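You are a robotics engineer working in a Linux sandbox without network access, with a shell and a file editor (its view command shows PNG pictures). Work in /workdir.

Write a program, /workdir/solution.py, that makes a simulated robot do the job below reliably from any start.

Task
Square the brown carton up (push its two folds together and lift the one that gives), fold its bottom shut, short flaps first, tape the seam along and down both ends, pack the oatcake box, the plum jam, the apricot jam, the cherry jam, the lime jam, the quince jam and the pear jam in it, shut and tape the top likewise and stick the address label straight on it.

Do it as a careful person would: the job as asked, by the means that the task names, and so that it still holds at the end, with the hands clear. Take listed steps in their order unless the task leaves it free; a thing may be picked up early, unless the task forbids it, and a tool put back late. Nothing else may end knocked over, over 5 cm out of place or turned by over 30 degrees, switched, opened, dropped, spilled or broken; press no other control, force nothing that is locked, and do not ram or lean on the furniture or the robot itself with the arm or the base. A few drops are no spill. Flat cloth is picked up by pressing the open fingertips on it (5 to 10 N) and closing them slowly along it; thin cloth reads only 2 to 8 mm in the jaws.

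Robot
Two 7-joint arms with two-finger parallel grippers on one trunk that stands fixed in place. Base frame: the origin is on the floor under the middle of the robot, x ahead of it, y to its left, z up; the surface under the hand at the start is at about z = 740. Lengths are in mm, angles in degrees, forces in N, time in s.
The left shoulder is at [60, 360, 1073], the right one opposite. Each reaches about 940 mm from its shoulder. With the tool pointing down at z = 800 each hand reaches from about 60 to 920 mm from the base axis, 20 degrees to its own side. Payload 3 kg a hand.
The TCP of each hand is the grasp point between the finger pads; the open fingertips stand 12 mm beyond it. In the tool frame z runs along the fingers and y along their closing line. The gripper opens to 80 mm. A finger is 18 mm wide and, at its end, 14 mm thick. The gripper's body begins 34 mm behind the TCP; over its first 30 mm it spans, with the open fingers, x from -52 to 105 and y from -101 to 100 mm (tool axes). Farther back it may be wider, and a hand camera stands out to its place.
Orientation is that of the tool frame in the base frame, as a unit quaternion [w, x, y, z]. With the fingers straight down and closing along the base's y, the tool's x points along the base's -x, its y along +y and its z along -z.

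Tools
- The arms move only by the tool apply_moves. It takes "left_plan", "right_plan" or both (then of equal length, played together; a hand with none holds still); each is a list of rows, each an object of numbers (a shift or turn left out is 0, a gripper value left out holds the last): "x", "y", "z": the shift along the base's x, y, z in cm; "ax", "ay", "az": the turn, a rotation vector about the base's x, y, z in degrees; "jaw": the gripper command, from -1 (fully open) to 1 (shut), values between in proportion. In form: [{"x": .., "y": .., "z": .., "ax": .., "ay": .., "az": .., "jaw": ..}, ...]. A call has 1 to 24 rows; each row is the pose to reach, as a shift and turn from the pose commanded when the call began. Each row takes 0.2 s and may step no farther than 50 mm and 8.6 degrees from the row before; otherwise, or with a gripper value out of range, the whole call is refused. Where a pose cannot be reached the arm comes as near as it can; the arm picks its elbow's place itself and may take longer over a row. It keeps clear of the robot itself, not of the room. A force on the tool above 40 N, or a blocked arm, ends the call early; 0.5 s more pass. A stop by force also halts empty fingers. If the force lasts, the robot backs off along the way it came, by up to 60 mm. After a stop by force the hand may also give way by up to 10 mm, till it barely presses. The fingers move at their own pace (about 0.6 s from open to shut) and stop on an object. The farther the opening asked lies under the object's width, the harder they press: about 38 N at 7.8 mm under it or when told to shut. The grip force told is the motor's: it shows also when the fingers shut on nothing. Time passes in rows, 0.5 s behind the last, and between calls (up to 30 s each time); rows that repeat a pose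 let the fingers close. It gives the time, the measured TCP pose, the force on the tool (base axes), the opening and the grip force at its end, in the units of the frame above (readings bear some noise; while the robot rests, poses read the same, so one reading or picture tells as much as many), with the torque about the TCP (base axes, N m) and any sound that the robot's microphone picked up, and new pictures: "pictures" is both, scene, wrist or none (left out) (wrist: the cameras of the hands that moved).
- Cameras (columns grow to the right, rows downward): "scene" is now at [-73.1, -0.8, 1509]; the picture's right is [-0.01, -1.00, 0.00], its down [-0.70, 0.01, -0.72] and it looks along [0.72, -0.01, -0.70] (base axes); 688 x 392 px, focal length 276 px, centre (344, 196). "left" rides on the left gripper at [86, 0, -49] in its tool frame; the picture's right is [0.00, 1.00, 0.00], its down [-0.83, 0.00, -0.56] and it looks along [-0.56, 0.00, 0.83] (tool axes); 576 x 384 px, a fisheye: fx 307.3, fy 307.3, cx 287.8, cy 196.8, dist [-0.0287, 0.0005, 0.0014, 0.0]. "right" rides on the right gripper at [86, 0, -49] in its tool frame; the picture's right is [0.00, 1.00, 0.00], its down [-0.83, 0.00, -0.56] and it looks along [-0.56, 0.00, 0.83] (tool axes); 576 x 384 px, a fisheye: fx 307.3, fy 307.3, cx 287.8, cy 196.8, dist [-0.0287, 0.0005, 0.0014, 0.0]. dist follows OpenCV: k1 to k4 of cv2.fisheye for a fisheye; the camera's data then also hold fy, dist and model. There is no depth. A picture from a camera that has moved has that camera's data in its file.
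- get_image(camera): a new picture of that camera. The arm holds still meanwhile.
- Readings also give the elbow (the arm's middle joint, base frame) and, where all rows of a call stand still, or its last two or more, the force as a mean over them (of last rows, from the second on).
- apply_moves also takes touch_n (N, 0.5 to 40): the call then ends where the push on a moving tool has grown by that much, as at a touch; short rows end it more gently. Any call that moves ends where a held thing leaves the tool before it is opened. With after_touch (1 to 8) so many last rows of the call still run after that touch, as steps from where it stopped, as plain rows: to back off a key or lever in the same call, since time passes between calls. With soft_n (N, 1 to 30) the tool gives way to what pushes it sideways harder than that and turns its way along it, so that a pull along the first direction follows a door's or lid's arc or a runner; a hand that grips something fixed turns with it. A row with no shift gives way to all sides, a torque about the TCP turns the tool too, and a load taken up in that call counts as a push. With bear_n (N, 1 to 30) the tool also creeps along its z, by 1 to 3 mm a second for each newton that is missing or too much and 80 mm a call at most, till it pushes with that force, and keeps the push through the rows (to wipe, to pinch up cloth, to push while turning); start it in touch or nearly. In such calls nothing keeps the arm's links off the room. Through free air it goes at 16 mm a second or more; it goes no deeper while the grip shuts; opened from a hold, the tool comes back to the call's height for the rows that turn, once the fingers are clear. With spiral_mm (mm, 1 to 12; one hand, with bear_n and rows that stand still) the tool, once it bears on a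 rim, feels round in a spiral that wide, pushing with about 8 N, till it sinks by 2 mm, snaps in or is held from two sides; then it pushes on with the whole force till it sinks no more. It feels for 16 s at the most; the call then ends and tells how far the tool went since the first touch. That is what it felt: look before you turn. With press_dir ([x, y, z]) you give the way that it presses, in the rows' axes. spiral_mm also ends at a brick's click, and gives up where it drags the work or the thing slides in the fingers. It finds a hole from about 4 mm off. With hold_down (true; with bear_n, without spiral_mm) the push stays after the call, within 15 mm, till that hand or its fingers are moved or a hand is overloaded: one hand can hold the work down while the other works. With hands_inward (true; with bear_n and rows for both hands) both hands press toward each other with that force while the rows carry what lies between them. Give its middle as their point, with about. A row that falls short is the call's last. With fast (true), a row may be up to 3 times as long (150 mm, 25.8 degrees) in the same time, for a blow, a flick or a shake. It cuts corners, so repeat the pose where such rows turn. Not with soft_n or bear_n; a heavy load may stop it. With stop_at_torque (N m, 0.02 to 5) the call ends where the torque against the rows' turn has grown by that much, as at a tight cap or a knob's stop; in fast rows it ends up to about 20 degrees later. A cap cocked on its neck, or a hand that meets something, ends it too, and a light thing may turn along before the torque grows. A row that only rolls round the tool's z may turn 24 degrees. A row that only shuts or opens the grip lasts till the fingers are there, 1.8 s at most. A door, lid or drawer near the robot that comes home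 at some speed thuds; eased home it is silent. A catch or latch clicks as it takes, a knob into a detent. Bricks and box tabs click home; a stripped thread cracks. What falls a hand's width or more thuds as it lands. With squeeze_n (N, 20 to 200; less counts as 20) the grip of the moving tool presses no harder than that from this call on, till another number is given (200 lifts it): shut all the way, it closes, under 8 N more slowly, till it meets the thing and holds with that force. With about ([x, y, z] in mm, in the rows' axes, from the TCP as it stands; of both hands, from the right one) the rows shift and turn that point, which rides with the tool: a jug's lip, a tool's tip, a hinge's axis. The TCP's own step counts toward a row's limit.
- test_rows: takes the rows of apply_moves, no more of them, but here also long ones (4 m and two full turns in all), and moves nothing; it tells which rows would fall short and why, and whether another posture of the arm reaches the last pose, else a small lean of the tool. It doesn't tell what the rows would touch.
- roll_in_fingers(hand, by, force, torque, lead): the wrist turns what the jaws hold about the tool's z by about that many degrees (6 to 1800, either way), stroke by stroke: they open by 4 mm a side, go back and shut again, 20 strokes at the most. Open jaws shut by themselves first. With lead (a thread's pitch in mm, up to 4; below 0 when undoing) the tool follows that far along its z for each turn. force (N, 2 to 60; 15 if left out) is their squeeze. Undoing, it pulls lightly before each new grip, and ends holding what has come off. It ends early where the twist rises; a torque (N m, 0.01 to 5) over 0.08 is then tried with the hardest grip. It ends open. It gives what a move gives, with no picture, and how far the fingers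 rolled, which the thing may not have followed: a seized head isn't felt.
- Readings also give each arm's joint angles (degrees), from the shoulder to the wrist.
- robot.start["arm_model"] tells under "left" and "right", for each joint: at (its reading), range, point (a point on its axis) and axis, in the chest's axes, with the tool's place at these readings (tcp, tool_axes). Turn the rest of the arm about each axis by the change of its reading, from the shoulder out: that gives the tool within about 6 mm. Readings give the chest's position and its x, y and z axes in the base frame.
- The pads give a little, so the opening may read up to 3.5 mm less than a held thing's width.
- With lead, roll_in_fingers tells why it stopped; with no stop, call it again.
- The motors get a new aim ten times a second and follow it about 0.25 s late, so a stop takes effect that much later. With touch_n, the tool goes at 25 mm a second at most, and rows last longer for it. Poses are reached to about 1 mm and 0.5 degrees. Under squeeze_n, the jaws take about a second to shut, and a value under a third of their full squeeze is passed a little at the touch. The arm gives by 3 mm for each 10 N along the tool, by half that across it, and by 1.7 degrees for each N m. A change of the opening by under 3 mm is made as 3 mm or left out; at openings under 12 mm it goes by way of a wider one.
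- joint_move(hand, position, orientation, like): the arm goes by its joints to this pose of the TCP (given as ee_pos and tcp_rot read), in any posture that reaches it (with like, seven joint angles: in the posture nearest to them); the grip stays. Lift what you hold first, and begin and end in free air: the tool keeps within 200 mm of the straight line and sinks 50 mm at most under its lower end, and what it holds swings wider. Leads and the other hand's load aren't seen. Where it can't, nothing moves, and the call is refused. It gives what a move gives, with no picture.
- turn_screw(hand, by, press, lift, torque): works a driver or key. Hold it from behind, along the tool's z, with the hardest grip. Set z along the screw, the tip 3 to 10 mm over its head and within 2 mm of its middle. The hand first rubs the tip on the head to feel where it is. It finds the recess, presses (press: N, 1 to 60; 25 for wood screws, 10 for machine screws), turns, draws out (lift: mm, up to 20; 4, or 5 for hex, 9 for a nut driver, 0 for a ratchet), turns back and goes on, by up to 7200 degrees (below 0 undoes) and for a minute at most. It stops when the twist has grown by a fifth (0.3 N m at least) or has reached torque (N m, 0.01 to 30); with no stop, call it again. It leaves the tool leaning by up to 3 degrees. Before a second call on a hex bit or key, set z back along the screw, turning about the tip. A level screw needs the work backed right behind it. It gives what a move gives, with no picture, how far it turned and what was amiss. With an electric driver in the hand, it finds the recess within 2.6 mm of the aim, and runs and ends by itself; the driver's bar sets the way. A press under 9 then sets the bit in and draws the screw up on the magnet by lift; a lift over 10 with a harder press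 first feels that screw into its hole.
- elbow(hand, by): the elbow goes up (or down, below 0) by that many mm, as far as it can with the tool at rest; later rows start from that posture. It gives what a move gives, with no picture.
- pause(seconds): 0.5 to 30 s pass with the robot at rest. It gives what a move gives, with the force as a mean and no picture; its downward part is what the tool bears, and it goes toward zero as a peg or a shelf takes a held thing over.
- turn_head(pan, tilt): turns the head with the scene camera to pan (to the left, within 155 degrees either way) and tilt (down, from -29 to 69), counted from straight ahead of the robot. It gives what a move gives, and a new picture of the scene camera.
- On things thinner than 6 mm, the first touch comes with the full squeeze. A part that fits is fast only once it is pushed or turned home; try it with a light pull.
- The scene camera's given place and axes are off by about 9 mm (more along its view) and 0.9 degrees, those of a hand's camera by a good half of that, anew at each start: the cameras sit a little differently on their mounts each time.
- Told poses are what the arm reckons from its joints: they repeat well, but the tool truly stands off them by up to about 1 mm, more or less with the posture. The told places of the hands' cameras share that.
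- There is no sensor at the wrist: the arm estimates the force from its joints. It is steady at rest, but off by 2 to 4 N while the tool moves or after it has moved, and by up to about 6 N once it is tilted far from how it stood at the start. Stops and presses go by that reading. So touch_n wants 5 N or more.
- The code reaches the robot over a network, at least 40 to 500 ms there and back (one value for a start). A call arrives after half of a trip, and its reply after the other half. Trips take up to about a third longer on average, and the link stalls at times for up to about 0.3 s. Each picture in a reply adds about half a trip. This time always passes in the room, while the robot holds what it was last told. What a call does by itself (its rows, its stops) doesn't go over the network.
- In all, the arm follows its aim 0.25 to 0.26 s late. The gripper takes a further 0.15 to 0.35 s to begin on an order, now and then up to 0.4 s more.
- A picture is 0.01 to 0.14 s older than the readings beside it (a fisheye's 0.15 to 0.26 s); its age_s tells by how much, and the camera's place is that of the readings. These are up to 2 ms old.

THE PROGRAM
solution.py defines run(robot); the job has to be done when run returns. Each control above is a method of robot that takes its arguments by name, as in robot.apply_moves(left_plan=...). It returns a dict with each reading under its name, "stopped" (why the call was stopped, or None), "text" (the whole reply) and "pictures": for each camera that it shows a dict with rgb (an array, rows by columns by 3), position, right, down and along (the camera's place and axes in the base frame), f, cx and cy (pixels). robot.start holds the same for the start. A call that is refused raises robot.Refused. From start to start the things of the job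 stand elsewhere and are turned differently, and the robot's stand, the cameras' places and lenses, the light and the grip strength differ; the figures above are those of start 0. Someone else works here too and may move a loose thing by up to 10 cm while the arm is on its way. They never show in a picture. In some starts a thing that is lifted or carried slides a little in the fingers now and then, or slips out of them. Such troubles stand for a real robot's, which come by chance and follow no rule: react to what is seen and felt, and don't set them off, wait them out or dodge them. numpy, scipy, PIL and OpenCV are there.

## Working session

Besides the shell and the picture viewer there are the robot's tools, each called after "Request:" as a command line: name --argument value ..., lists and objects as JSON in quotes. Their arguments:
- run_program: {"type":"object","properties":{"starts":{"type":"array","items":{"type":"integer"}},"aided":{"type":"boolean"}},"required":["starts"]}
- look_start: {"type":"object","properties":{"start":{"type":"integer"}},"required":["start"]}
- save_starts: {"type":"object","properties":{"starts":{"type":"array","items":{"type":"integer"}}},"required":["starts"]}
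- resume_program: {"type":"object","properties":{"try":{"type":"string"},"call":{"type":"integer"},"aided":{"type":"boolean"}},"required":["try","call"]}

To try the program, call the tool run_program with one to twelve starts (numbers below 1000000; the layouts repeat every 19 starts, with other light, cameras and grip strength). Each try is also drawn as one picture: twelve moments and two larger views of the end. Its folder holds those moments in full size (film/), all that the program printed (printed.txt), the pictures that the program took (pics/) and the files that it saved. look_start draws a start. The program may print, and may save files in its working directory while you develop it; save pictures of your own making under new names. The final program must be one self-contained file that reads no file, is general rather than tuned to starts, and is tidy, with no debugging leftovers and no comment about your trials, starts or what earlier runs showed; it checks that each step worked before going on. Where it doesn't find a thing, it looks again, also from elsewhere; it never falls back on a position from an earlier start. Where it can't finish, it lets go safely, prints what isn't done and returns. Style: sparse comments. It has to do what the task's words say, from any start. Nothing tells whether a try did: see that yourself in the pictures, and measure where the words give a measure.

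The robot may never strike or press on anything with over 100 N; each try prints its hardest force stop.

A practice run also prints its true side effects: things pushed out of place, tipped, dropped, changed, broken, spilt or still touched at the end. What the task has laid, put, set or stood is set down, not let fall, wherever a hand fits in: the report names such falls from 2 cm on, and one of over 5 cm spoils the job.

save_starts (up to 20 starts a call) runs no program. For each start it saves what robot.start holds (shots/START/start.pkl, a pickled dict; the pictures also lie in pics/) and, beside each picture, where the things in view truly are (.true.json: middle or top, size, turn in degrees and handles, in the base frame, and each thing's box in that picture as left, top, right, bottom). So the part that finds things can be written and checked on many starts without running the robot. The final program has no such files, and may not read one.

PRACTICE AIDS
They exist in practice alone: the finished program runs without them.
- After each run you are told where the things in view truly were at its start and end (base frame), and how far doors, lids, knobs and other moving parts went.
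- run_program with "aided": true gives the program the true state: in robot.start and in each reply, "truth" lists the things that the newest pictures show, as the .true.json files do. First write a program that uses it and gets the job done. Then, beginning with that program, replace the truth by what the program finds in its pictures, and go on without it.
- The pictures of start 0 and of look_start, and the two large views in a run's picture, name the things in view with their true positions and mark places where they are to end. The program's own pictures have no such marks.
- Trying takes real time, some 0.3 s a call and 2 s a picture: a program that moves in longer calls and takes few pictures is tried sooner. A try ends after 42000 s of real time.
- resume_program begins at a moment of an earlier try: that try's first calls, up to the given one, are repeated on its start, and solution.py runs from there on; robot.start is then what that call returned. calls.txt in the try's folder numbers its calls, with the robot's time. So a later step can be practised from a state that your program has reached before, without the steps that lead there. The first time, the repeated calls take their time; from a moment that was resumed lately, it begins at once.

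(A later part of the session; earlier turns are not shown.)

```bash
cd /workdir/src; cat p3_pilot.py p4_moves.py
```

```text
# ---------------------------------------------------------------- routes

BODY = np.array([(i * x, y, z) for x, half, z in ((20, 103, -35), (30, 96, -78), (24, 103, -112))
                 for i in (-1, 1) for y in np.linspace(-half, half, 7)]
                + [(x, y, z) for x, z in ((-52, -40), (45, -55), (73, -51), (101, -56), (108, -85), (-45, -160), (45, -160))
                   for y in (-24, 0, 24)] + [(-35, -72, -128), (-72, -35, -128), (-52, -52, -150)])
AMPLE = 20
EASY_POSTURE = vec(0, 0, 0, 125, 0, 60, 0)
Way = namedtuple('Way', 'margin plain top entry arc postures')


def hand_points(opening):
    fingers = [(x, side * (opening / 2 + t), z) for side in (-1, 1) for x in (-9, 9)
               for t, z in ((0, 12), (14, 12), (0, -12), (20, -12), (26, -30))]
    return np.r_[BODY, fingers]


def raised(waypoint, z):
    return (vec(*waypoint[0][:2], max(z, waypoint[0][2])), *waypoint[1:])


def densify(path):
    return [path[0]] + [row[0] for row in subdivide([path], 50, 10)]


class Pilot(Bot):
    """Finds ways through free air, and postures that keep the arms off the room."""

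    def __init__(self, robot):
        super().__init__(robot)
        chest = vec(*robot.start['chest position'])
        self.arms = {h: Arm(robot.start['arm_model'][h], chest) for h in SIDES}
        self.table, self.half_width = BASE, 600
        self.things = []
        self.load = {h: np.zeros((0, 3)) for h in SIDES}

    def gap(self, P, skip=None):
        """How far points are from the side walls and from all things but one."""
        return np.min([self.half_width + 15 - abs(self.table.local(P)[..., 1])]
                      + [thing.gap(P) for thing in self.things if thing is not skip], 0)

    def room(self, hand, p, R, opening=80, skip=None):
        """How far a hand and its load stay from walls and things at these poses."""
        P = p[..., None, :] + np.r_[hand_points(opening), self.load[hand]] @ R.swapaxes(-1, -2)
        return self.gap(P, skip).min(-1)

    def room_along(self, hand, path, **options):
        return self.room(hand, np.array([w[0] for w in path]), np.array([w[1] for w in path]), **options).min()

    def margin(self, hand, q):
        P, radii = self.arms[hand].links(q)
        gap = np.minimum(self.gap(P), P[..., 2] - TABLE) - radii
        trunk = np.hypot(P[..., 0], P[..., 1]).min(1) - 190
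        return np.minimum(np.minimum(gap.min(1), trunk), 3 * self.arms[hand].slack(q))

    def trace(self, hand, q, path):
        """Follows a path from many postures at once. Gives the last postures and the least margins."""
        least = np.inf
        for w in path:
            q, miss = self.arms[hand].follow(q, *w[:2])
            least = np.minimum(least, self.margin(hand, q) - 20 * np.maximum(miss - 1, 0))
        return q, least

    def postures(self, hand, p, R):
        arm = self.arms[hand]
        share = np.random.default_rng(0).uniform(.15, .85, (160, 7))
        q, miss = arm.follow(arm.low + (arm.high - arm.low) * share, p, R, rounds=25)
        return q[(miss < .5) & (self.margin(hand, q) > 0)]

    def apart(self, hand, p, R):
        """How far a hand and its load stay from the other arm at these poses."""
        other = LEFT if hand == RIGHT else RIGHT
        balls, radii = self.arms[other].links(self.joints(other)[None])
        tcp, axes = self.pose(other)
        balls, radii = np.r_[balls[0], tcp + BODY[::3] @ axes.T], np.r_[radii, [25] * len(BODY[::3])]
        P = p[..., None, :] + np.r_[BODY[::2], self.load[hand]] @ R.swapaxes(-1, -2)
        return (np.linalg.norm(P[..., None, :] - balls, axis=-1) - radii).min((-1, -2))

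    def flight(self, hand, start, goal, spare):
        """Poses from over start to over goal, as low as they pass all things with room to spare."""
        def lowest(start, goal):
            for z in min(start[0][2], goal[0][2]) + np.arange(0, 500, 20):
                poses = [raised(start, z)] + swing(hand, raised(start, z), raised(goal, z))
                P = np.array([p + np.r_[hand_points(80), self.load[hand]] @ R.T for p, R, *_ in poses])
                if min([P[..., 2].min() - JAR_TOP] + [thing.gap(P).min() for thing in self.things]) > spare:
                    break
            return poses[:-1] + [raised(goal, z)]

        return lowest(lowest(start, start)[0], lowest(goal, goal)[0])

    def plan(self, hand, path, like=None):
        """A way to a path's start, at some height over things."""
        ways = []
        for spare in 18, 70:
            ways.append(self.way_along(hand, self.flight(hand, self.aim[hand], path[0], spare), path, like))
            if ways[-1].margin > 12:
                break
        return max(ways, key=lambda way: way.margin)

    def way_along(self, hand, flight, path, like):
        """Goes straight if the arm can do the whole path after that,
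        else along an arc or by the joints into a better posture. Plain is the margin without the joints' move."""
        top, entry = flight[0], flight[-1]
        onward = densify([entry] + path)
        q, _ = self.trace(hand, self.joints(hand)[None], densify([self.aim[hand], top]))

        def judge(flight):
            there, margin = self.trace(hand, q, flight)
            after = self.trace(hand, there, onward)[1][0]
            return (min(margin[0], self.room_along(hand, flight) + 2), there,
                    after if like is None or norm(there - like) < 120 else min(after, 0))

        during, _, after = judge(flight)
        straight = Way(min(during, after), min(during, after), top, entry, [], [])
        Q = self.postures(hand, *entry[:2]) if straight.margin < AMPLE else []
        if not len(Q):
            return straight
        between = q + (Q - q) * np.linspace(0, 1, 15)[1:, None, None]
        margins = self.trace(hand, Q, onward)[1]
        for joints, middle in zip(between[:-1], sin(np.linspace(0, 180, 15)[1:])):
            p, R, _, _ = self.arms[hand].forward(joints)
            stray = middle * abs(Q - q)[:, :3].max(1) / 4
            margins = np.min([margins, self.margin(hand, joints) - stray, self.room(hand, p, R) - 5,
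                              self.apart(hand, p, R), p[:, 2] - min(top[0][2], entry[0][2]) + 75], 0)
        merit = (np.minimum(margins, 2 * AMPLE) - .25 * np.maximum(abs(Q[:, [0, 2]]) - 70, 0).sum(1)
                 - .08 * np.linalg.norm(Q - (q if like is None else like), axis=1))
        if like is not None:
            merit[np.linalg.norm(Q - like, axis=1) > 120] -= 100
        best = np.argsort(-merit)[:5]
        if margins[best[0]] < straight.margin + 3:
            return straight
        arc = densify([top] + list(zip(*self.arms[hand].forward(between[:, best[0]])[:2])))
        during, there, after = judge(arc)
        if during < 5 or norm(there - Q[best[0]]) > 120:
            return straight._replace(margin=margins[best[0]], postures=Q[best])
        return Way(margins[best[0]], after, top, entry, arc, Q[best] if after < min(AMPLE, margins[best[0]] - 5) else [])

    def travel(self, paths, frame=BASE, like=None, detour=False):
        """Brings each hand to the start of its path, in a posture that can do the rest."""
        paths = {h: [frame.pose(*w) for w in path] for h, path in paths.items()}
        for _ in range(2):
            ways = {h: self.set_out(h, path, like, detour) for h, path in paths.items()}
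            self.glide({h: way.top for h, way in ways.items() if not way.arc and not len(way.postures)})
            self.play({h: [(*w, *way.entry[2:]) for w in swing(h, self.aim[h], way.entry)] + paths[h][:1]
                       for h, way in ways.items()}, step=47, degrees=8)
            paths = {h: path for h, path in paths.items() if self.margin_along(h, path) < min(8, ways[h].margin - 8)}
            if not paths:
                return

    def set_out(self, hand, path, like, detour):
        """Chooses a way, and changes the arm's posture if that asks for it."""
        way = self.plan(hand, path, like)
        if way.margin < 0 or not self.change_posture(hand, way):
            if not detour:
                self.draw_back(hand)
                way = self.plan(hand, path, like)
            require(way.margin > min(0, self.margin_along(hand, [])) - 5 and self.change_posture(hand, way),
                    'no safe way for the arm')
        return way

    def margin_along(self, hand, path):
        return self.trace(hand, self.joints(hand)[None], densify([self.aim[hand]] + path))[1][0]

    def draw_back(self, hand):
        """Takes a hand up into free air, and unwinds its arm."""
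        self.travel({hand: [(vec(560, SIDES[hand] * 300, 1080), DOWN)]}, detour=True)
        if norm(self.joints(hand) - EASY_POSTURE) > 90:
            with suppress(self.robot.Refused):
                self.reposture(hand, *self.aim[hand], EASY_POSTURE)

    def glide(self, goals):
        if any(norm(w[0] - self.aim[h][0]) > 3 for h, w in goals.items()):
            self.play({h: [w] for h, w in goals.items()})

    def change_posture(self, hand, way):
        """A move by the joints may sink, so after an arc the hand first rises."""
        if way.arc:
            self.play({hand: way.arc})
        if not len(way.postures):
            return True
        goal = raised(way.entry, min(way.entry[0][2] + 80, 1100)) if way.arc else way.entry
        self.play({hand: [goal if way.arc else way.top]})
        for like in way.postures:
            try:
                with suppress(self.robot.Refused):
                    self.reposture(hand, *goal[:2], like)
                    return True
            except Stopped:
                return False
        return way.plain > 3

    def mind_elbow(self, hand, path, frame):
        """Raises the elbow if it would swing into the room along a path."""
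        if self.margin_along(hand, [frame.pose(*w) for w in path]) < AMPLE:
            self.state = self.robot.elbow(hand=hand, by=80)


# ---------------------------------------------------------------- manoeuvres, in the carton's frame
# Its seam runs along y. A manoeuvre gives one hand's legs, each a list of waypoints.

LONG, SHORT, FLAP = 87, 122, 85              # hinges from the middle; a flap's length
RIM, HIGH_RIM = TABLE + 99, TABLE + 183      # the short flaps' hinges: top up, bottom up
LONG_RIM, LID = 4, 6                         # the long flaps' hinges and their top, over that


def lengthwise(side, lean):
    return Rx(-side * lean) @ DOWN


def crosswise(side, lean):
    return Rx(-side * lean) @ Rz(-side * 90) @ DOWN


def level(side, roll, dip):
    return Ry(-roll) @ tool((0, -side * cos(dip), -sin(dip)), (0, 0, 1))


def by_point(place, R, point, *opening):
    """The waypoint that brings a point of the tool to a place."""
    return (vec(*place) - R @ point, R, *opening)


def offset(waypoint, *shift):
    return (waypoint[0] + shift, *waypoint[1:])


def on_flap(hinge, way, angle, reach, R, opening, finger=0):
    """A fingertip behind a flap that has folded by an angle toward a way."""
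    along, behind = way * sin(angle) + UP * cos(angle), UP * sin(angle) - way * cos(angle)
    lead = np.clip(-8 * behind @ R, -1, 1)
    point = vec(9 * lead[0], finger * (opening / 2 + 7) + 7 * lead[1], 12)
    return by_point(hinge + along * reach + 2 * behind, R, point, opening)


def opening_legs(side, first, slide, sunk=10):
    """Pushes the two folds together and lifts the right one, from the angle at which the walls stand.
    On the way the hands slide the carton by (x, y, yaw)."""
    def left(angle, push):
        lean = np.interp(angle, (16, 30, 50, 80), (-8, 10, 10, 33))
        depth = np.interp(lean, (-8, 10), (6, 0))
        y = 205 - 110 * (1 - cos(angle)) + 3 * sin(angle) - push
        return by_point((0, y, TABLE + 1 + 18 * sin(max(lean, 10)) + depth * .8), crosswise(1, lean), (-9, 0, 12 - depth), 48)

    def right(angle, push):
        lean = np.interp(angle, (40, 88), (0, -40))
        depth = np.interp(angle, (0, 40, 50, 88), (7, 4, 8, 10))
        y = -35 - 110 * (1 - cos(angle)) - 170 * cos(angle) - 4 * sin(angle) + push
        z = TABLE + np.interp(angle, (0, 5, 40, 50), (11, 5, -1, 3)) + 170 * sin(angle)
        return by_point((0, y, z), crosswise(-1, lean), (-9.5, 0, 12 - depth), 48)

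    def at(angle, push=None):
        push = np.interp(angle, (8, 16, 40, 50), (14, 9, 5, 2)) if push is None else push
        return offset((left if side > 0 else right)(angle, push), 0, 25 * (1 - cos(first)), 0)

    def slid(waypoints, share=1):
        return [Frame(*vec(*slide) * share).pose(*w) for w in waypoints]

    def beyond(angle, y, z):
        return offset(top[-1], 0, 170 * (cos(102) - cos(angle)) + y, 170 * (sin(angle) - sin(102)) + z)

    beside = at(first, -14)
    top = [offset(at(88), 0, y * (side < 0), z * (side < 0)) for y, z in ((12, 0), (26, -2))]
    lift = [slid([at(a)], ramp(a, 30, 88))[0] for a in (5, 8, 12, 16, 22, 30, 40, 50, 60, 70, 80, 88) if a > first]
    if side > 0:
        clear = [offset(top[-1], 0, y, z) for y, z in ((45, 4), (90, 60), (90, 150))]
        rest = clear, clear[-1:], clear[-1:], clear[-1:]
    else:
        rest = (top[-1:], [beyond(a, 0, -sunk - 8 * ramp(a, 102, 120)) for a in range(105, 121, 5)],
                [beyond(a, 0, -sunk - 8) for a in range(125, 141, 5)],
                [beyond(a, -14, 4) for a in range(130, 94, -5)] + [beyond(95, -74, 64)])
    return ([offset(beside, 0, 0, 110), offset(beside, 0, 0, 50)], [offset(beside, 0, 0, 20), beside, at(first)],
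            lift + slid(top), *map(slid, rest))


def clasp(side, frame, z, roll, dip, half=115):
    """A hand's fingertips on the carton's end wall."""
    edge = 9 * np.sign(dip)
    return frame.pose(*by_point(vec(0, side * half, z) + Ry(-roll) @ vec(0, 0, edge), level(side, roll, dip), (edge, 0, 12), 72))


def tumbling_legs(side, start, goal, low, high, rolls, dips, carry):
    """Clasps the carton by its ends, turns it about its length and sets it down at the goal."""
    def at(share, z, half=115):
        frame = Frame(*(start.origin + (goal.origin - start.origin) * share)[:2], start.yaw + (goal.yaw - start.yaw) * share)
        return clasp(side, frame, z, np.interp(share, (0, 1), rolls), np.interp(share, np.linspace(0, 1, len(dips)), dips), half)

    return ([at(0, low + 150, 155), at(0, low + 80, 152)], [at(0, low + 20, 150), at(0, low, 140)],
            [at(0, low, 128), at(0, low, 118)],
            [at(share, carry) for share in np.linspace(0, 1, 13)] + [at(1, high + 8)], [at(1, high), at(1, high, 132)],
            [at(1, high + 20, 150), at(1, high + 150, 158)])


def crease_short_legs(side, rim, first):
    """Folds a short flap in and past level, from the angle at which it stands."""
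    R, hinge, way = lengthwise(side, 12), vec(10, side * SHORT, rim), vec(0, -side, 0)
    fold = [on_flap(hinge, way, a, np.interp(a, (0, 45, 90, 135), (58, 52, 36, 28)), R, 80, -side) for a in range(0, 106, 7)]
    lead = [offset(fold[0], 0, side * (FLAP * sin(-a) + min(5, -a / 4)), FLAP * (cos(a) - 1)) for a in np.arange(first, 0, 8)]
    start = (lead + fold)[0]
    return ([offset(start, 0, side * 30, 130), offset(start, 0, side * 15, 0)], lead + fold,
            fold[-2:-9:-2] + [offset(fold[-8], 0, side * 40, 110)])


def tuck_legs(side, rim):
    """One finger keeps a short flap down while the other draws a long flap over it."""
    end = -side

    def at(y, z, roll, opening):
        R = level(side, end * roll, 20)
        point = (-9, -end * np.sign(R[0, 1]) * (opening / 2 + 14), 12)
        return by_point((end * 29, side * y, rim + z), R, point, opening)

    def astride(angle):
        reach, roll = 58 - .22 * angle, angle
        for _ in range(4):
            out = 2 + 11.5 * abs(sin(angle - roll))
            d = vec(LONG - 29 - reach * sin(angle) + out * cos(angle), 8 + reach * cos(angle) + out * sin(angle))
            span = np.sqrt(d @ d - 11.5 ** 2)
            roll = bearing(d) - bearing((span, 11.5))
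        return at(95, -10, roll, span - 14)

    pinch = [at(95, -10, roll, 80) for roll in (18, 22, 26, 30, 34)]
    for angle in (0, 5, 10, 15, 20, 25, 30, 35, 40, 46, 52, 58, 64, 70, 76):
        pinch += [(*pinch[-1][:2], astride(angle)[2]), astride(angle)]
    ease = [offset(w, 0, 0, 1.5 * i) for i, w in enumerate(pinch[-6:-19:-2], 1)]
    return ([at(165, 170, 15, 80), at(160, 32, 15, 80)],
            [at(140, 32, 15, 80), at(97, 30, 15, 80), at(96, 0, 15, 80), at(95, -10, 15, 80)], pinch, ease,
            [offset(ease[-1], 0, 0, 17), offset(ease[-1], 0, side * 45, 22)], [offset(ease[-1], 0, side * 70, 120)])


def crease_long_legs(side, rim):
    end = -side
    R, hinge = crosswise(side, 28), vec(end * LONG, side * 6, rim + LONG_RIM)
    fold = [on_flap(hinge, vec(-end, 0, 0), a, 62, R, 50, -end * np.sign(R[0, 1])) for a in range(5, 91, 5)]
    return ([offset(fold[0], 0, side * 90, 80), offset(fold[0], end * 4, side * 20, 45), offset(fold[0], end * 4, 0, 0)],
            fold, [offset(fold[-1], end * 8, 0, 22), offset(fold[-1], end * 28, 0, 50)],
            [offset(fold[-1], end * 30, side * 20, 80), offset(fold[-1], end * 30, side * 150, 130)])


def hold_legs(side, rim):
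    """Both fingers of one hand press the long flaps shut. Then it lets the tape gun pass,
    and steadies the carton on the taped end."""
    top = rim + LID

    def at(angle):
        x, z = LONG - 67 * sin(angle) + 2 * cos(angle), 67 * cos(angle) + 2 * sin(angle)
        return by_point((0, side * 70, rim + LONG_RIM + z), crosswise(side, 28), (9, 0, 12), min(80, 2 * x))

    shut, R = [at(a) for a in range(45, 91, 5)], crosswise(side, 2)
    stay, over = by_point((0, -side * 45, top), R, (9, 0, 12)), (vec(-35, side * 45, top + 290), R)
    aside = (vec(-45, side * 410, top + 300), R)
    return ([offset(shut[0], 0, 0, 60), offset(shut[0], 0, 0, 8)], shut + [offset(shut[-1], 0, 0, -d) for d in (2, 4)],
            [offset(shut[-1], 0, 0, 8)],
            [(*offset(shut[-1], 0, side * 30, 48)[:2], 80), (vec(-15, side * 270, top + 150), crosswise(side, 20)), aside],
            [over, offset(stay, -20, side * 15, 175)], [offset(stay, 0, 0, 20)], [offset(stay, 0, 0, -4)],
            [offset(stay, -10, side * 8, 120), over], [offset(aside, 0, side * 30, 20)])


def spread_short_legs(side):
    R, hinge = crosswise(side, 8), vec(0, side * SHORT, RIM + 2)
    fold = [on_flap(hinge, vec(0, side, 0), a, np.interp(a, (0, 30, 90), (68, 66, 62)), R, 60) for a in np.linspace(0, 115, 18)]
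    return ([offset(fold[0], 0, -side * 12, 110), offset(fold[0], 0, -side * 12, 0)], fold,
            fold[15:6:-2] + [offset(fold[7], 0, 0, 90)])


def spread_long_legs(side):
    R, hinge = Ry(-10 * (side > 0)) @ crosswise(side, 28), vec(side * LONG, side * 14, RIM + 6)
    fold = [on_flap(hinge, vec(side, 0, 0), a, 68, R, 30, side * np.sign(R[0, 1])) for a in range(0, 46, 5)]
    return ([offset(fold[0], -side * 10, side * 120, 110), offset(fold[0], -side * 10, side * 30, 80),
             offset(fold[0], -side * 10, 0, 0)], fold,
            fold[6::-3] + [offset(fold[0], 0, side * 30, 80), offset(fold[0], 0, side * 160, 130)])


LABEL_HOLD = tool((1, 0, -1), (0, 1, 0))


def peeling_legs():
    """In the label's frame: scoops up its free end and, once the fingers have shut, peels it off its stand."""
    legs = [(-95, 90), (-85, 30)], [(-85, 8), (-55, 6), (-46, 12), (-40, 20)], [(-50, 30)], [(-80, 150)]
    return [[(vec(x, 0, LABEL_TOP + z), LABEL_HOLD) for x, z in leg] for leg in legs]


def labelling_legs(side):
    """Sets the hanging label's edge on the far flap, lays it down and draws the opened fingers off."""
    legs = [(3, 150), (3, 110)], [(3, 92), (10, 80), (26, 55), (37, 34), (39, 28)], [(48, 24), (76, 24)], [(102, 90)]
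    return [[(vec(44, y, RIM + LID + z), Rz(-90) @ LABEL_HOLD, opening) for y, z in leg]
            for leg, opening in zip(legs, (0, 0, 12, 12))]


def pinning_legs(side):
    """Holds the label down while the other hand comes off its glue."""
    legs = [(170, 130)], [(34, 14)], [(34, -5)], [(34, 14), (170, 130)]
    return [[by_point((44, side * y, RIM + LID + z), crosswise(side, 28), (9, 0, 12), 30) for y, z in leg] for leg in legs]


ROLLER = vec(183, -31, 0)
GUN_UPRIGHT = tool((1, 0, 0), (0, 0, 1)) @ DOWN.T
GUN_HOLD = Ry(7) @ DOWN
GUN_HANGS = vec(570, -20, 1220), GUN_UPRIGHT @ GUN_HOLD


def trimming_legs(side):
    """The tape gun sags in the fingers as it is lifted. The other hand pushes its head back till it hangs plumb."""
    legs = [(140, 190), (140, 30)], [(40, 30)], [(64, 30), (64, 220)]
    return [[(GUN_HANGS[0] + (x, side * y, -135), level(side, 0, 12), 0) for x, y in leg] for leg in legs]


def taping_legs(side, top, first, short=0):
    """Rolls tape up the right wall, along the seam and down the left wall, and cuts it.
    The gun leans along each push, since the fingers bear little twist. A far lean is for a weak grip,
    which gives way, so the roller then keeps moving into the wall."""
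    def at(y, z, lean):
        G = Rx(lean) @ GUN_UPRIGHT
        return vec(0, y, top + z) + G @ (vec(short, 0, 0) - ROLLER), G @ GUN_HOLD

    give = ramp(first, 36, 50)
    low, last = 6 * give - 55, -66 - 9 * give
    legs = ([(-165, 100, 8), (-165, 70, 18)], [(-165, low, first)], [(-142, low, first), (-130 - 2 * give, low, first)],
            [(3 * give - 130, -30, first), (5 * give - 130, 9 * give - 6, first), (-133, 7, first - 6), (-133, 12, 28),
             (-127, 15, 24), (-114, 15, 24), (-108, 12, 20), (-106, 12, 10)],
            [(-22, 12, 8)], [(30, 12.3, -20), (116, 12.3, -35), (118, 11.5, -66)],
            [(y, z, last) for y, z in ((124, 11), (129, 11), (136, 9), (141, 3), (142, -8), (137, -11), (131, -17))],
            [(129, -24, last), (129 - 4 * give, -57, last)],
            [(130, -57, -36), (170, -57, -45)], [(170, 100, -30), (-120, 120, -10)])
    return [[at(*w) for w in leg] for leg in legs]
```

```bash
cd /workdir/src; cat p5_carton.py; sed -n 1,400p p6_job.py
```

```text
# ---------------------------------------------------------------- seeing the carton

def lying(angles):
    """The panels of the carton on its side, its end walls at an angle to the table."""
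    dy, dz = 170 * cos(angles[0]), 170 * sin(angles[0])
    ring = [(120 + dy / 2, 0), (dy / 2 - 120, 0), (-120 - dy / 2, dz + 6), (120 - dy / 2, dz + 6)]
    ring = [(y + 3 * np.sign(y), z + TABLE) for y, z in ring]
    return np.array([[(-134, *a), (134, *a), (134, *b), (-134, *b)] for a, b in zip(ring, np.roll(ring, 1, 0))])


def upright(rim):
    """The panels of the standing carton, by the angles of its left, right, far and near flap."""
    def panels(angles):
        found = [[(-LONG, -SHORT, TABLE + 8), (LONG, -SHORT, TABLE + 8), (LONG, SHORT, TABLE + 8), (-LONG, SHORT, TABLE + 8)]]
        for out, half, width, z, angle in zip(np.array([(0, 1, 0), (0, -1, 0), (1, 0, 0), (-1, 0, 0)]),
                                              (SHORT, SHORT, LONG, LONG), (LONG, LONG, SHORT, SHORT),
                                              (rim, rim, rim + LONG_RIM, rim + LONG_RIM), angles):
            across, hinge = np.cross(UP, out), out * half + UP * z
            foot, wall = out * (half + 2) + UP * TABLE, across * (width + 2)
            tip, flap = hinge + FLAP * (UP * cos(angle) - out * sin(angle)), across * (width - 3)
            found += [[foot - wall, foot + wall, hinge + 2 * out + wall, hinge + 2 * out - wall],
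                      [hinge - flap, hinge + flap, tip + flap, tip - flap]]
        return np.array(found)
    return panels


TOP_UP, BOTTOM_UP = upright(RIM), upright(HIGH_RIM)


def bounds(panels):
    return [(0, 0, *abs(part[..., :2]).max((0, 1)), 0, part[..., 2].max()) for part in np.array_split(panels, 2)]


class Likeness:
    """Scores how well panels cover what is brown in a picture, and how well their borders lie on its edges."""

    def __init__(self, view, around, cell, spare, blur, edges):
        pixels = view.project(around)
        low = np.maximum(pixels.min(0) - spare, 0)
        high = np.maximum(low + 30, np.minimum(pixels.max(0) + spare, view.clear.shape[::-1]))
        grid = np.dstack(np.meshgrid(np.arange(low[0], high[0], cell), np.arange(low[1], high[1], cell)))
        self.shape, self.eye = grid.shape[:2], view.position
        self.rays = np.float32(view.rays(grid).reshape(-1, 3).T)
        clear = sample(view.clear, grid)
        brown, light = (sample(cv2.GaussianBlur(f, (0, 0), blur), grid) for f in (view.field('brown'), view.colours[..., 2]))
        self.cover = (2 * brown - 1) * clear * ramp(light, -2.2, -1.4)
        changes = [abs(np.diff(light, axis=axis)) / .25 + abs(np.diff(brown, axis=axis)) / .5 for axis in (0, 1)]
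        self.borders = [(np.tanh(c) - .3) * np.delete(clear, 0, axis) for axis, c in enumerate(changes) if edges]

    def labels(self, panels):
        """The number of the nearest panel in each direction, 0 for none."""
        corner = panels[:, 0]
        inverse = np.linalg.inv(np.stack([panels[:, 1] - corner, panels[:, 3] - corner, corner - self.eye], 2))
        labels, nearest = np.zeros(self.rays.shape[1], np.uint8), np.zeros(self.rays.shape[1], np.float32)
        for k, (a, b, nearness) in enumerate(np.float32(inverse) @ self.rays, 1):
            hit = (np.minimum(a, b) > 0) & (np.maximum(np.maximum(a, b), nearest) < nearness)
            labels[hit], nearest[hit] = k, nearness[hit]
        return labels.reshape(self.shape)

    def score(self, panels):
        labels = self.labels(panels)
        return self.cover[labels > 0].sum() + sum(b[np.diff(labels, axis=axis) > 0].sum() for axis, b in enumerate(self.borders))

    def match(self, panels):
        """From -1 to 1: how brown the panels are, less how brown the band round them is."""
        inside = np.uint8(self.labels(panels) > 0)
        band = cv2.dilate(inside, np.ones((17, 17))) - inside
        return (self.cover[inside > 0].sum() / (inside.sum() + 1) - self.cover[band > 0].sum() / (band.sum() + 1)) / 2


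def fit_carton(views, frame, shape, angles, choices=()):
    """The carton's frame and the angles of its shape, each out of some choices, and how well that matches."""
    def panels(x):
        return frame.moved(*x[:3]).points(shape(x[3:]))

    def best(options):
        return max(options, key=lambda x: sum(scorer.score(panels(x)) for scorer in scorers))

    def climb(x, steps):
        for _ in range(12):
            before = x
            for step in steps:
                x = best([x, x + step, x - step])
            if x is before:
                break
        return x

    x = vec(0, 0, 0, *angles)
    steps = np.diag(vec(1, 1, .4, *[1.5] * len(angles)))[:None if len(choices) else 3]
    for size in 12, 4, 1.5:
        scorers = [Likeness(view, panels(x).reshape(-1, 3), 3, 70, 1, True) for view in views]
        for i in range(3, len(steps)):
            x = best([x] + [np.r_[x[:i], a, x[i + 1:]] for a in choices])
        x = climb(x, size * steps)
    scorers = [Likeness(view, panels(x).reshape(-1, 3), 1.5, 18, 4, False) for view in views]
    for size in 1.2, .4:
        x = climb(x, size * steps[:3])
    return frame.moved(*x[:3]), list(x[3:]), min(scorer.match(panels(x)) for scorer in scorers)


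def lies_flat_at(views, frame):
    """Whether there is card under all four corners."""
    return all(sample(view.field('brown'), view.project(frame.points(np.array([[(x, y, TABLE + 6) for x in (-122, 122)]])))).min() > .5
               for view, y in zip(views, (192, -192)))


def tape_gaps(views, frame, top):
    """How many of some spots along the seam and down both ends are no more orange than the card beside them."""
    gaps = 0
    for view, side in zip(views, (1, -1)):
        spots = [(side * y, top) for y in (10, 35, 60, 85, 110)] + [(side * (SHORT + 2), top - z) for z in (10, 22, 34)]
        P = frame.points(np.array([[(x, y, z) for x in (-10, 0, 10, -50, -42, 42, 50)] for y, z in spots]))
        blueness = sample(view.colours[..., 1], view.project(P))
        gaps += int((np.median(blueness[:, 3:], 1) - np.median(blueness[:, :3], 1) < .1).sum())
    return gaps


# ---------------------------------------------------------------- the job

SURVEY = ((20, 300, 1080, 0, 0), (130, 220, 1040, 55, 8), (100, 370, 940, 0, 8),
          (170, 340, 1080, -90, 12), (240, 330, 1020, -170, 8))
CAMERA = vec(86, 0, -49)
SHOULDERS = {h: vec(60, side * 360, 1073) for h, side in SIDES.items()}
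TURN_UP = dict(low=TABLE + 88.5, high=TABLE + 135.5, rolls=(30, -60), dips=(12, 12), carry=TABLE + 172)
TURN_OVER = dict(low=TABLE + 107, high=TABLE + 82, rolls=(180, 0), dips=(-12, -3, -.1, -.1, .1, .1, 4, 13), carry=TABLE + 180)
SPREAD, HALF_SHUT, SHUT = [-58, -58, -18, -18], [87, 87, 44, 44], [90] * 4
# Jars at one end of the carton: x, y, the hand's yaw, its pitch on the jar, and the jar's tilt on the way in.
SLOTS = (56, 79, 0, -6, 16), (-56, 79, 180, -6, 16), (0, 72, 180, -12, 0)
TAPING_POSTURE = vec(61, 4, -42, 139, -156, 53, -4)
LOOKS = {BOX: [BOX, FALLEN_BOX], FALLEN_BOX: [BOX, FALLEN_BOX], FALLEN_JAR: [JAR]}
WIDTHS = {JAR: [49], FALLEN_JAR: [49, 63], BOX: [39], FALLEN_BOX: [59], GUN: [22]}
TURNS = {JAR: range(0, 360, 30), FALLEN_JAR: (0, -30, 30), BOX: (0, 180), FALLEN_BOX: (0, 180), GUN: [0]}
PITCHES = 0, 15, -15, 30, -30, 42, -42, -52
RAISING = [(vec(12, 0, TABLE + 25), Ry(lean) @ Rz(yaw) @ DOWN, opening)
           for opening in (80, 68) for lean, yaw in ((48, 0), (35, 180), (25, 180))]
SHIFTING = [(Rz(yaw) @ vec(-10 * np.sign(pitch), 0, TABLE + 29), Rz(yaw) @ Rx(cant) @ Ry(-pitch) @ DOWN, 80)
            for pitch, cant, yaw in product((0, 20, -20, 35, -35, -50), (0, 12, -12), range(0, 360, 90))]
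BY_NECK, BY_TAIL = 14, 28                    # the hand's pitch on the tape gun, to carry it and to drag it


def stretch(hand, p, R):
    """How far the wrist must at least be from the shoulder; 719 is a straight arm."""
    x, y, z = (p - SHOULDERS[hand]) @ R
    return np.hypot(np.hypot(x, y) - 88, z - 210)


def footprint(frame, path):
    """The places on the table over which a hand comes lower than the goods' tops."""
    P = np.concatenate([frame.points(p + hand_points(w) @ R.T) for p, R, w in path])
    return P[P[:, 2] < JAR_TOP + 15] * (1, 1, 0) + UP * TABLE


def floor(frame, length, width):
    return np.array([frame.at(x, y, TABLE) for x in np.linspace(-length, length, 9) for y in np.linspace(-width, width, 9)])


def grasps(kind, pitches, cants=(0,)):
    """Ways to hold a thing, in its own frame."""
    if kind is GUN:
        return [(vec(-80 * (pitch == BY_TAIL), 0, TABLE + 29), Ry(-pitch) @ DOWN, 56) for pitch in pitches]
    openings = [opening for opening in (80, 64) if opening > WIDTHS[kind][0] + 12]
    yaws = range(0, 360, 10 if kind is JAR else 180)
    return [(Rz(yaw) @ vec(-6 * np.sign(pitch) * (abs(pitch) > 45), 0, kind.top - 3 - np.clip(abs(pitch) - 12, 0, 30) / 6),
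             Rz(yaw) @ Rx(cant) @ Ry(-pitch) @ DOWN, opening)
            for opening, pitch, cant, yaw in product(openings, pitches, cants, yaws)]


def capacity(spots, taken, enough):
    """How many more jars fit on some spots once one is taken."""
    for count in range(enough):
        spots = spots[np.linalg.norm(spots - taken, axis=1) > 70]
        if not len(spots):
            return count
        taken = spots[np.linalg.norm(spots - spots.mean(0), axis=1).argmax()]
    return enough


def within_reach(gun):
    """Where a tape gun that lies there has to be drawn, along its handle, before it can be lifted."""
    places = [gun.moved(-d, 0) for d in range(0, 150, 10)]
    return min(places, key=lambda place: max(703, stretch(RIGHT, *place.pose(*grasps(GUN, [BY_NECK])[0])[:2])))


class Job:
    def __init__(self, robot):
        self.robot, self.bot = robot, Pilot(robot)
        self.green, self.mounts = {}, {h: np.zeros(6) for h in SIDES}
        self.held, self.gun_home, self.views = {}, None, []

    # ---- looking

    def look(self, *hands):
        """Views from hands' cameras. Pictures lag, so the arms first come to rest."""
        self.bot.rest()
        pictures = {h: self.robot.get_image(camera=h)['pictures'][h] for h in hands}
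        for h, picture in pictures.items():
            if h not in self.green:
                self.green[h] = table_colour(picture)
        return [View(picture, self.green[h], self.mounts[h]) for h, picture in pictures.items()]

    def survey(self):
        bot = self.bot
        bot.table, bot.half_width = find_table([View(p, table_colour(p), np.zeros(6)) for p in self.robot.start['pictures'].values()])
        views = {h: [] for h in SIDES}
        for shift in (0, 0, 0, 0, 0), (20, -70, 50, 25, 0), (-20, 40, 30, -25, 0):
            for x, y, z, yaw, pitch in np.add(SURVEY, shift):
                bot.travel({h: [(vec(x, s * y, z), Rz(s * yaw) @ Ry(pitch) @ DOWN, 80)] for h, s in SIDES.items()}, bot.table)
                for h, view in zip(SIDES, self.look(*SIDES)):
                    views[h].append(view)
            if self.take_stock(views):
                return self.settle()
        raise Trouble('not all things are in sight')

    def take_stock(self, views):
        """Finds the things of the job in both hands' views. Tells whether all are there."""
        bot, every = self.bot, views[LEFT] + views[RIGHT]
        area = bot.table.moved(300, 0), 760, 1240
        self.box, self.label, self.gun, self.carton = (Thing(k, k.search(every, *area)[0][1]) for k in (BOX, LABEL, GUN, FLAT))
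        bot.things = [self.box, self.label, self.gun, self.carton]

        def lids():
            found = JAR.search(every, bot.table.moved(230, 0), 500, 1200, count=12)
            return [Frame(f.x, f.y, 0) for score, f in found if score > JAR.least and bot.gap(f.at(0, 0, TABLE)) > 12]

        self.mounts = calibrate(views, lids()[:6])
        bot.table, bot.half_width = find_table(every)
        jars = [Thing(JAR, f) for f in (JAR.fit(every, f) for f in lids()) if f][:6]
        frames = [thing.kind.fit(every, thing.frame) for thing in bot.things]
        if len(jars) < 6 or None in frames:
            return False
        for thing, frame in zip(bot.things, frames):
            thing.frame = frame
        self.goods = [self.box] + name_jams(every, jars)
        bot.things += jars
        return True

    def settle(self):
        x = self.bot.table.x + 92
        y = -3 - .6 * (x - 620)
        spare = np.clip(y - self.bot.table.y + self.bot.half_width - 475, 0, 25)
        self.work = Frame(x, y - spare, -6 - spare / 6)

    def sightings(self, kind, thing, views, size):
        """Places near a thing's last one that look like a kind and are not taken, as (score, frame)."""
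        return [(score, f) for score, f in kind.search(views, thing.frame, size + 160, size + 160, count=4)
                if score > kind.least and f.distance(thing.frame) < size / 2 and self.bot.gap(f.at(0, 0, kind.top - 15), thing) > 5]

    def refind(self, thing, views, size=260, kinds=None):
        """Finds a thing at or near its last place. Tells whether it was found."""
        for kind in kinds or LOOKS.get(thing.kind, [thing.kind]):
            for place in [thing.frame] * (kind is GUN) + [f for _, f in self.sightings(kind, thing, views, size)]:
                frame = kind.fit(views, place)
                if frame and (kind is not BOX or plain_top(views, frame)):
                    thing.become(kind, frame)
                    return True
        return False

    def find_fallen(self, jar, views):
        others = [thing for thing in self.bot.things if thing is not jar]
        for score, frame in self.sightings(FALLEN_JAR, jar, [view.without(others) for view in views], 400):
            if score > JAR.search(views, frame, 120, 120)[0][0]:
                jar.become(FALLEN_JAR, frame)
                return True
        return False

    def look_at(self, hand, frame, z, back, yaw):
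        self.bot.travel({hand: [(vec(min(frame.x - back, 760), np.clip(frame.y, -380, 440), z), Rz(yaw) @ DOWN, 80)]})
        return self.look(hand)

    def look_for(self, hand, thing):
        """Looks for a thing from several sides. A fallen jar is stood up; the box may stay on its side."""
        for post in 2 * [(960, 50, 0), (1040, 110, 30), (1040, 110, -30)]:
            views = self.look_at(hand, thing.frame, *post)
            if thing.kind in (JAR, FALLEN_JAR) and self.find_fallen(thing, views):
                if self.find_fallen(thing, self.look_at(hand, thing.frame, 960, 0, 0)) and self.stand_up(hand, thing):
                    return
            elif self.refind(thing, views, 400):
                return
        raise Trouble(f'the {thing.name} is not to be found')

    def inspect(self, shape, angles):
        """Looks at the carton from its ends and finds its place and the angles of its shape."""
        for higher in 0, 90, 150:
            z = max(shape(angles)[..., 2].max() + 110, TABLE + 290) + higher
            posts = {h: self.carton.frame.pose((0, side * 250, z), crosswise(side, 14)) for h, side in SIDES.items()}
            self.bot.travel({h: [(np.clip(p, (0, -330, 0), (760, 400, 2000)), R, 80)] for h, (p, R) in posts.items()})
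            self.views = self.look(*SIDES)
            frame, found, match = self.fit_carton(shape, angles, range(0, 139, 6) if shape is lying else range(-72, 91, 6))
            if match > .45:
                self.carton.frame, self.carton.blocks = frame, bounds(shape(found))
                return found
        raise Trouble('the carton is not as it should be')

    def fit_carton(self, shape, angles, choices=()):
        return fit_carton(self.views, self.carton.frame, shape, angles, choices)

    # ---- picking and placing

    def choose(self, hand, options, thing):
        """The best of some (frame, grasp) pairs for a hand, or None."""
        bot, ranked = self.bot, []
        for rank, (frame, grasp) in enumerate(options):
            p, R, opening = frame.pose(*grasp)
            room = min(bot.room_along(hand, [(p + UP * z, R) for z in (0, 20, 50, 100)], opening=opening, skip=thing),
                       (p + BODY @ R.T)[:, 2].min() - TABLE - 10)
            twist = abs(lean_and_yaw(hand, R) - lean_and_yaw(hand, bot.aim[hand][1]))[2]
            if room > 2 and stretch(hand, p, R) < 716:
                ranked.append((min(room, 20) - max(0, stretch(hand, p, R) - 670) / 3 - twist / 25
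                               - norm(lean_and_yaw(hand, R)[:2]) / 3 + opening / 4, rank))
        best = [options[rank] for _, rank in sorted(ranked, reverse=True)[:16]]
        for first_try in True, False:
            for frame, grasp in best:
                if bot.plan(hand, [frame.pose(*offset(grasp, 0, 0, z)) for z in (45, 0, 45)]).margin > 5:
                    return frame, grasp
            if best and first_try:
                bot.draw_back(hand)
        return None

    def pick(self, hand, thing, pitches, cants=(0,), lift=88):
        """Looks at a thing from close by and takes it. Tells if there was a way to."""
        bot = self.bot
        for _ in range(6):
            choice = self.choose(hand, [(thing.frame, g) for g in grasps(thing.kind, pitches, cants)], thing)
            if choice is None:
                return False
            kind, (planned, grasp) = thing.kind, choice
            bot.travel({hand: [offset(grasp, 0, 0, z) for z in (45, 0, 45)]}, planned)
            height = max(45, 94 - grasp[1][2] @ CAMERA) + 60 * (BY_TAIL in pitches)
            bot.glide({hand: planned.pose(*offset(grasp[:2], 0, 0, height))})
            if not self.refind(thing, self.look(hand)):
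                self.look_for(hand, thing)
                continue
            if thing.kind is not GUN:
                thing.frame = thing.frame.moved(0, 0, wrap(planned.yaw - thing.frame.yaw) if thing.kind is JAR
                                                else 180 * round(wrap(planned.yaw - thing.frame.yaw) / 180))
            if thing.kind is kind and thing.frame.distance(planned) < 10 and abs(wrap(thing.frame.yaw - planned.yaw)) < 8:
                if self.take(hand, thing, grasp, lift):
                    return True
        raise Trouble(f'the {thing.name} cannot be picked up')

    def take(self, hand, thing, grasp, lift=88):
        bot = self.bot
        widths, squeeze = vec(*WIDTHS[thing.kind]), 200 if thing.kind is GUN else 20
        bot.play({hand: [offset(grasp, 0, 0, 30)]}, thing.frame)
        if bot.feel(hand, thing.frame.at(*grasp[0]), 9) or abs(bot.grip(hand, 0, squeeze_n=squeeze) - widths).min() > 6:
            bot.grip(hand, grasp[2])
            bot.shift({hand: UP * 45}, step=20)
            return False
        bot.things.remove(thing)
        closing = grasp[1][:, 1]
        grasp = grasp[0], turn(np.degrees(np.cross(closing, unit(closing * (1, 1, 0))))) @ grasp[1], grasp[2]
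        self.held[hand] = thing, grasp
        bot.load[hand] = (thing.corners() - grasp[0]) @ grasp[1]
        bot.shift({hand: UP * lift}, step=16)
        return True

    def put(self, hand, frame, pose, way, play, clear, blind):
        """Lowers what a hand holds by some offsets from a pose till it stands, and lets go. Tells if there was room."""
        bot = self.bot
        over = offset(pose[:2], *way[0][:2], clear)
        bot.travel({hand: [over, pose[:2], over]}, frame)
        if blind:
            bot.play({hand: [offset(over, 0, 0, -blind)]}, frame, step=12, rest=1)
        bot.feel(hand, frame.points(pose[0] + way), 7)
        if bot.pose(hand)[0][2] > pose[0][2] + 18:
            bot.play({hand: [over]}, frame, step=20)
            return False
        self.let_go(hand, play, clear)
        return True

    def let_go(self, hand, play, clear):
        bot = self.bot
        bot.grip(hand, min(80, bot.width(hand) + play))
        del self.held[hand]
        bot.load[hand] = np.zeros((0, 3))
        bot.shift({hand: UP * 30}, step=12)
        bot.shift({hand: UP * (clear - 25)})

    def put_on_table(self, hand, *zones):
        """Stands what a hand holds outside the first zone that leaves a place, else where it came from.
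        Tells if it has moved."""
        thing, grasp = self.held[hand]
        home = thing.frame
        for places in chain(*(self.free_places(hand, thing, zone) for zone in zones), [[home]]):
            places = [f.moved(0, 0, yaw) for f in places for yaw in TURNS[thing.kind]]
            while choice := self.choose(hand, [(f, (*grasp[:2], self.bot.width(hand) + 18)) for f in places], thing):
                if self.put(hand, choice[0], grasp, [-3 * UP], 14, 88, 0):
                    thing.frame = choice[0]
                    self.bot.things.append(thing)
                    return thing.frame.distance(home) > 1
                places = [f for f in places if f.distance(choice[0]) > 70]
        raise Trouble(f'no place for the {thing.name}')

    def stand_up(self, hand, jar):
        """Stands a fallen jar up, or else lays it where there is room for that. Tells if it stands."""
        for left in 3, 2, 1, 0:
            raising = self.choose(hand, [(jar.frame, g) for g in RAISING], jar)
            if raising or not (left and self.thin_out(jar.frame, 100)):
                break
        choice = raising or self.choose(hand, [(jar.frame, g) for g in SHIFTING], jar)
        require(choice, f'the {jar.name} has fallen out of reach')
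        _, R, opening = grasp = choice[1]
        self.bot.travel({hand: [offset(grasp, 0, 0, z) for z in (60, 0, 60)]}, jar.frame)
        if not self.take(hand, jar, grasp):
            return False
        zone = floor(self.work, 110, 200)
        if raising:
            jar.become(JAR, jar.frame)
            self.held[hand] = jar, (vec(0, 0, TABLE + 44), Ry(-90) @ R, opening)
        else:
            zone = np.r_[zone, floor(self.bot.table.moved(200, SIDES[hand] * (self.bot.half_width - 35)), 200, 35)]
        self.put_on_table(hand, zone)
        return bool(raising)

    def handle(self, hand, errand):
        """Does an errand with a thing in the hand, and begins anew when that slips out."""
        lost = None
        for _ in range(5):
            try:
                if lost:
                    self.look_for(hand, lost)
                return errand()
            except Slipped:
                require(hand in self.held, 'a hand lost its hold')
                lost, _ = self.held.pop(hand)
                self.bot.load[hand] = np.zeros((0, 3))
                self.bot.grip(hand, 80)
                lost.frame = Frame(*self.bot.pose(hand)[0][:2], lost.frame.yaw)
                self.bot.things.append(lost)
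        raise Trouble('things keep slipping out of the fingers')

    def look_over(self):
        """Makes sure of where the loose things are now."""
        self.bot.travel({h: [(vec(40, s * 310, 1050), DOWN, 80)] for h, s in SIDES.items()}, self.bot.table)
        views = dict(zip(SIDES, self.look(*SIDES)))
        for thing in self.bot.things:
            seen, known = [views[self.hand_for(thing)]], thing.frame
            if thing is not self.carton and not thing.kind.fit(seen, known):
                if self.refind(thing, seen, kinds=[thing.kind]) and thing.frame.distance(known) < 15:
                    thing.frame = known

    def hand_for(self, thing):
        return LEFT if thing.frame.y > self.work.y else RIGHT

    def squared(self, angle, slide):
        """Where the carton will lie when it has been opened from an angle."""
        return self.carton.frame.moved(*slide).moved(0, 25 * (1 - cos(angle)) - 47)

    def squaring_paths(self, angle, slide):
        """Both hands' waypoints for opening the carton and for standing it up."""
        return {h: [self.carton.frame.pose(*w) for w in sum(opening_legs(side, angle, slide), [])]
                + sum(tumbling_legs(side, self.squared(angle, slide), self.work, **TURN_UP), [])
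                for h, side in SIDES.items()}

    def best_slide(self, angle):
        """How the carton should slide while it is opened, so that the hands reach it and keep off the tools."""
        def cost(slide):
            paths = self.squaring_paths(angle, slide)
            P = footprint(BASE, paths[LEFT] + paths[RIGHT])
            from_edge = self.bot.table.local(self.squared(angle, slide).origin)[0]
            wrists = self.bot.table.local(np.array([p - 295 * R[:, 2] for p, R, _ in paths[LEFT] + paths[RIGHT]]))
            return (max([695] + [stretch(h, *w[:2]) for h in SIDES for w in paths[h]]) + norm(slide) / 100
                    + max(0, abs(wrists[:, 1]).max() + (55 if angle else 15) - self.bot.half_width)
                    + max(0, 20 - min(thing.gap(P).min() for thing in (self.gun, self.label))) + max(0, 115 - from_edge))

        if angle > 30 or cost((0, 0, 0)) < 698:
            return 0, 0, 0
        return min(product((0, -35, -70), (30, 0, -30, -60, -90, -120), vec(0, -.5, -1) * self.carton.frame.yaw), key=cost)

    def squaring_zone(self, angle, slide):
        P = [footprint(BASE, path) for path in self.squaring_paths(angle, slide).values()]
        return np.concatenate(P + [floor(self.carton.frame, 136, 130 + 85 * cos(angle)), floor(self.work, 95, 130),
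                                   floor(self.squared(angle, slide), 136, 130)])

    def tumbling_zone(self, start, how):
        P = [footprint(BASE, sum(tumbling_legs(side, start, self.work, **how), [])) for side in SIDES.values()]
        return np.concatenate(P + [floor(self.work, 95, 130)])

    def gun_zone(self):
        near, home = within_reach(self.gun.frame), self.gun_home or self.gun.frame
        drags = [footprint(place, grasps(GUN, [BY_TAIL])) for place in (near, home) if near.distance(home) > 5]
        return np.concatenate([footprint(near, grasps(GUN, [BY_NECK])), *drags])

    def loose(self):
        return [t for t in self.goods if t in self.bot.things]

    def stand_aside(self, thing, zone):
        """Moves a thing out of a zone, if possible to where it may stay till it is packed."""
        hand = self.hand_for(thing)
        later = [self.gun_zone(), self.tumbling_zone(self.work, TURN_OVER)]
        if self.box in self.loose() and thing is not self.box:
            later += [footprint(self.box.frame, grasps(self.box.kind, [0]))]

        def errand():
            return ((self.pick(hand, thing, PITCHES) or self.pick(hand, thing, (0, 30, -30, 42, -42, -50), (-14, 14)))
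                    and self.put_on_table(hand, np.concatenate([zone, *later]), zone))

        return self.handle(hand, errand)

    def make_room(self, zone):
        """Stands goods aside that are in a zone, or that will be hard to reach."""
        moved = False
        for _ in range(14):
            awkward = [t for t in self.loose()
                       if t.gap(zone).min() < 18 or norm((t.frame.origin - SHOULDERS[self.hand_for(t)])[:2]) > 790]
            if any(self.stand_aside(thing, zone) for thing in awkward):
                moved = True
            elif moved:
                self.look_over()
                moved = False
            else:
                break
        require(all(t.gap(zone).min() > -10 for t in self.loose()), 'there is no room to work in')

    def thin_out(self, place, size):
        """Stands one of the goods that are nearest to a place aside. Tells if it could."""
        near = [t for t in self.loose() if t.kind is not FALLEN_JAR and t.frame.distance(place) < 200]
```

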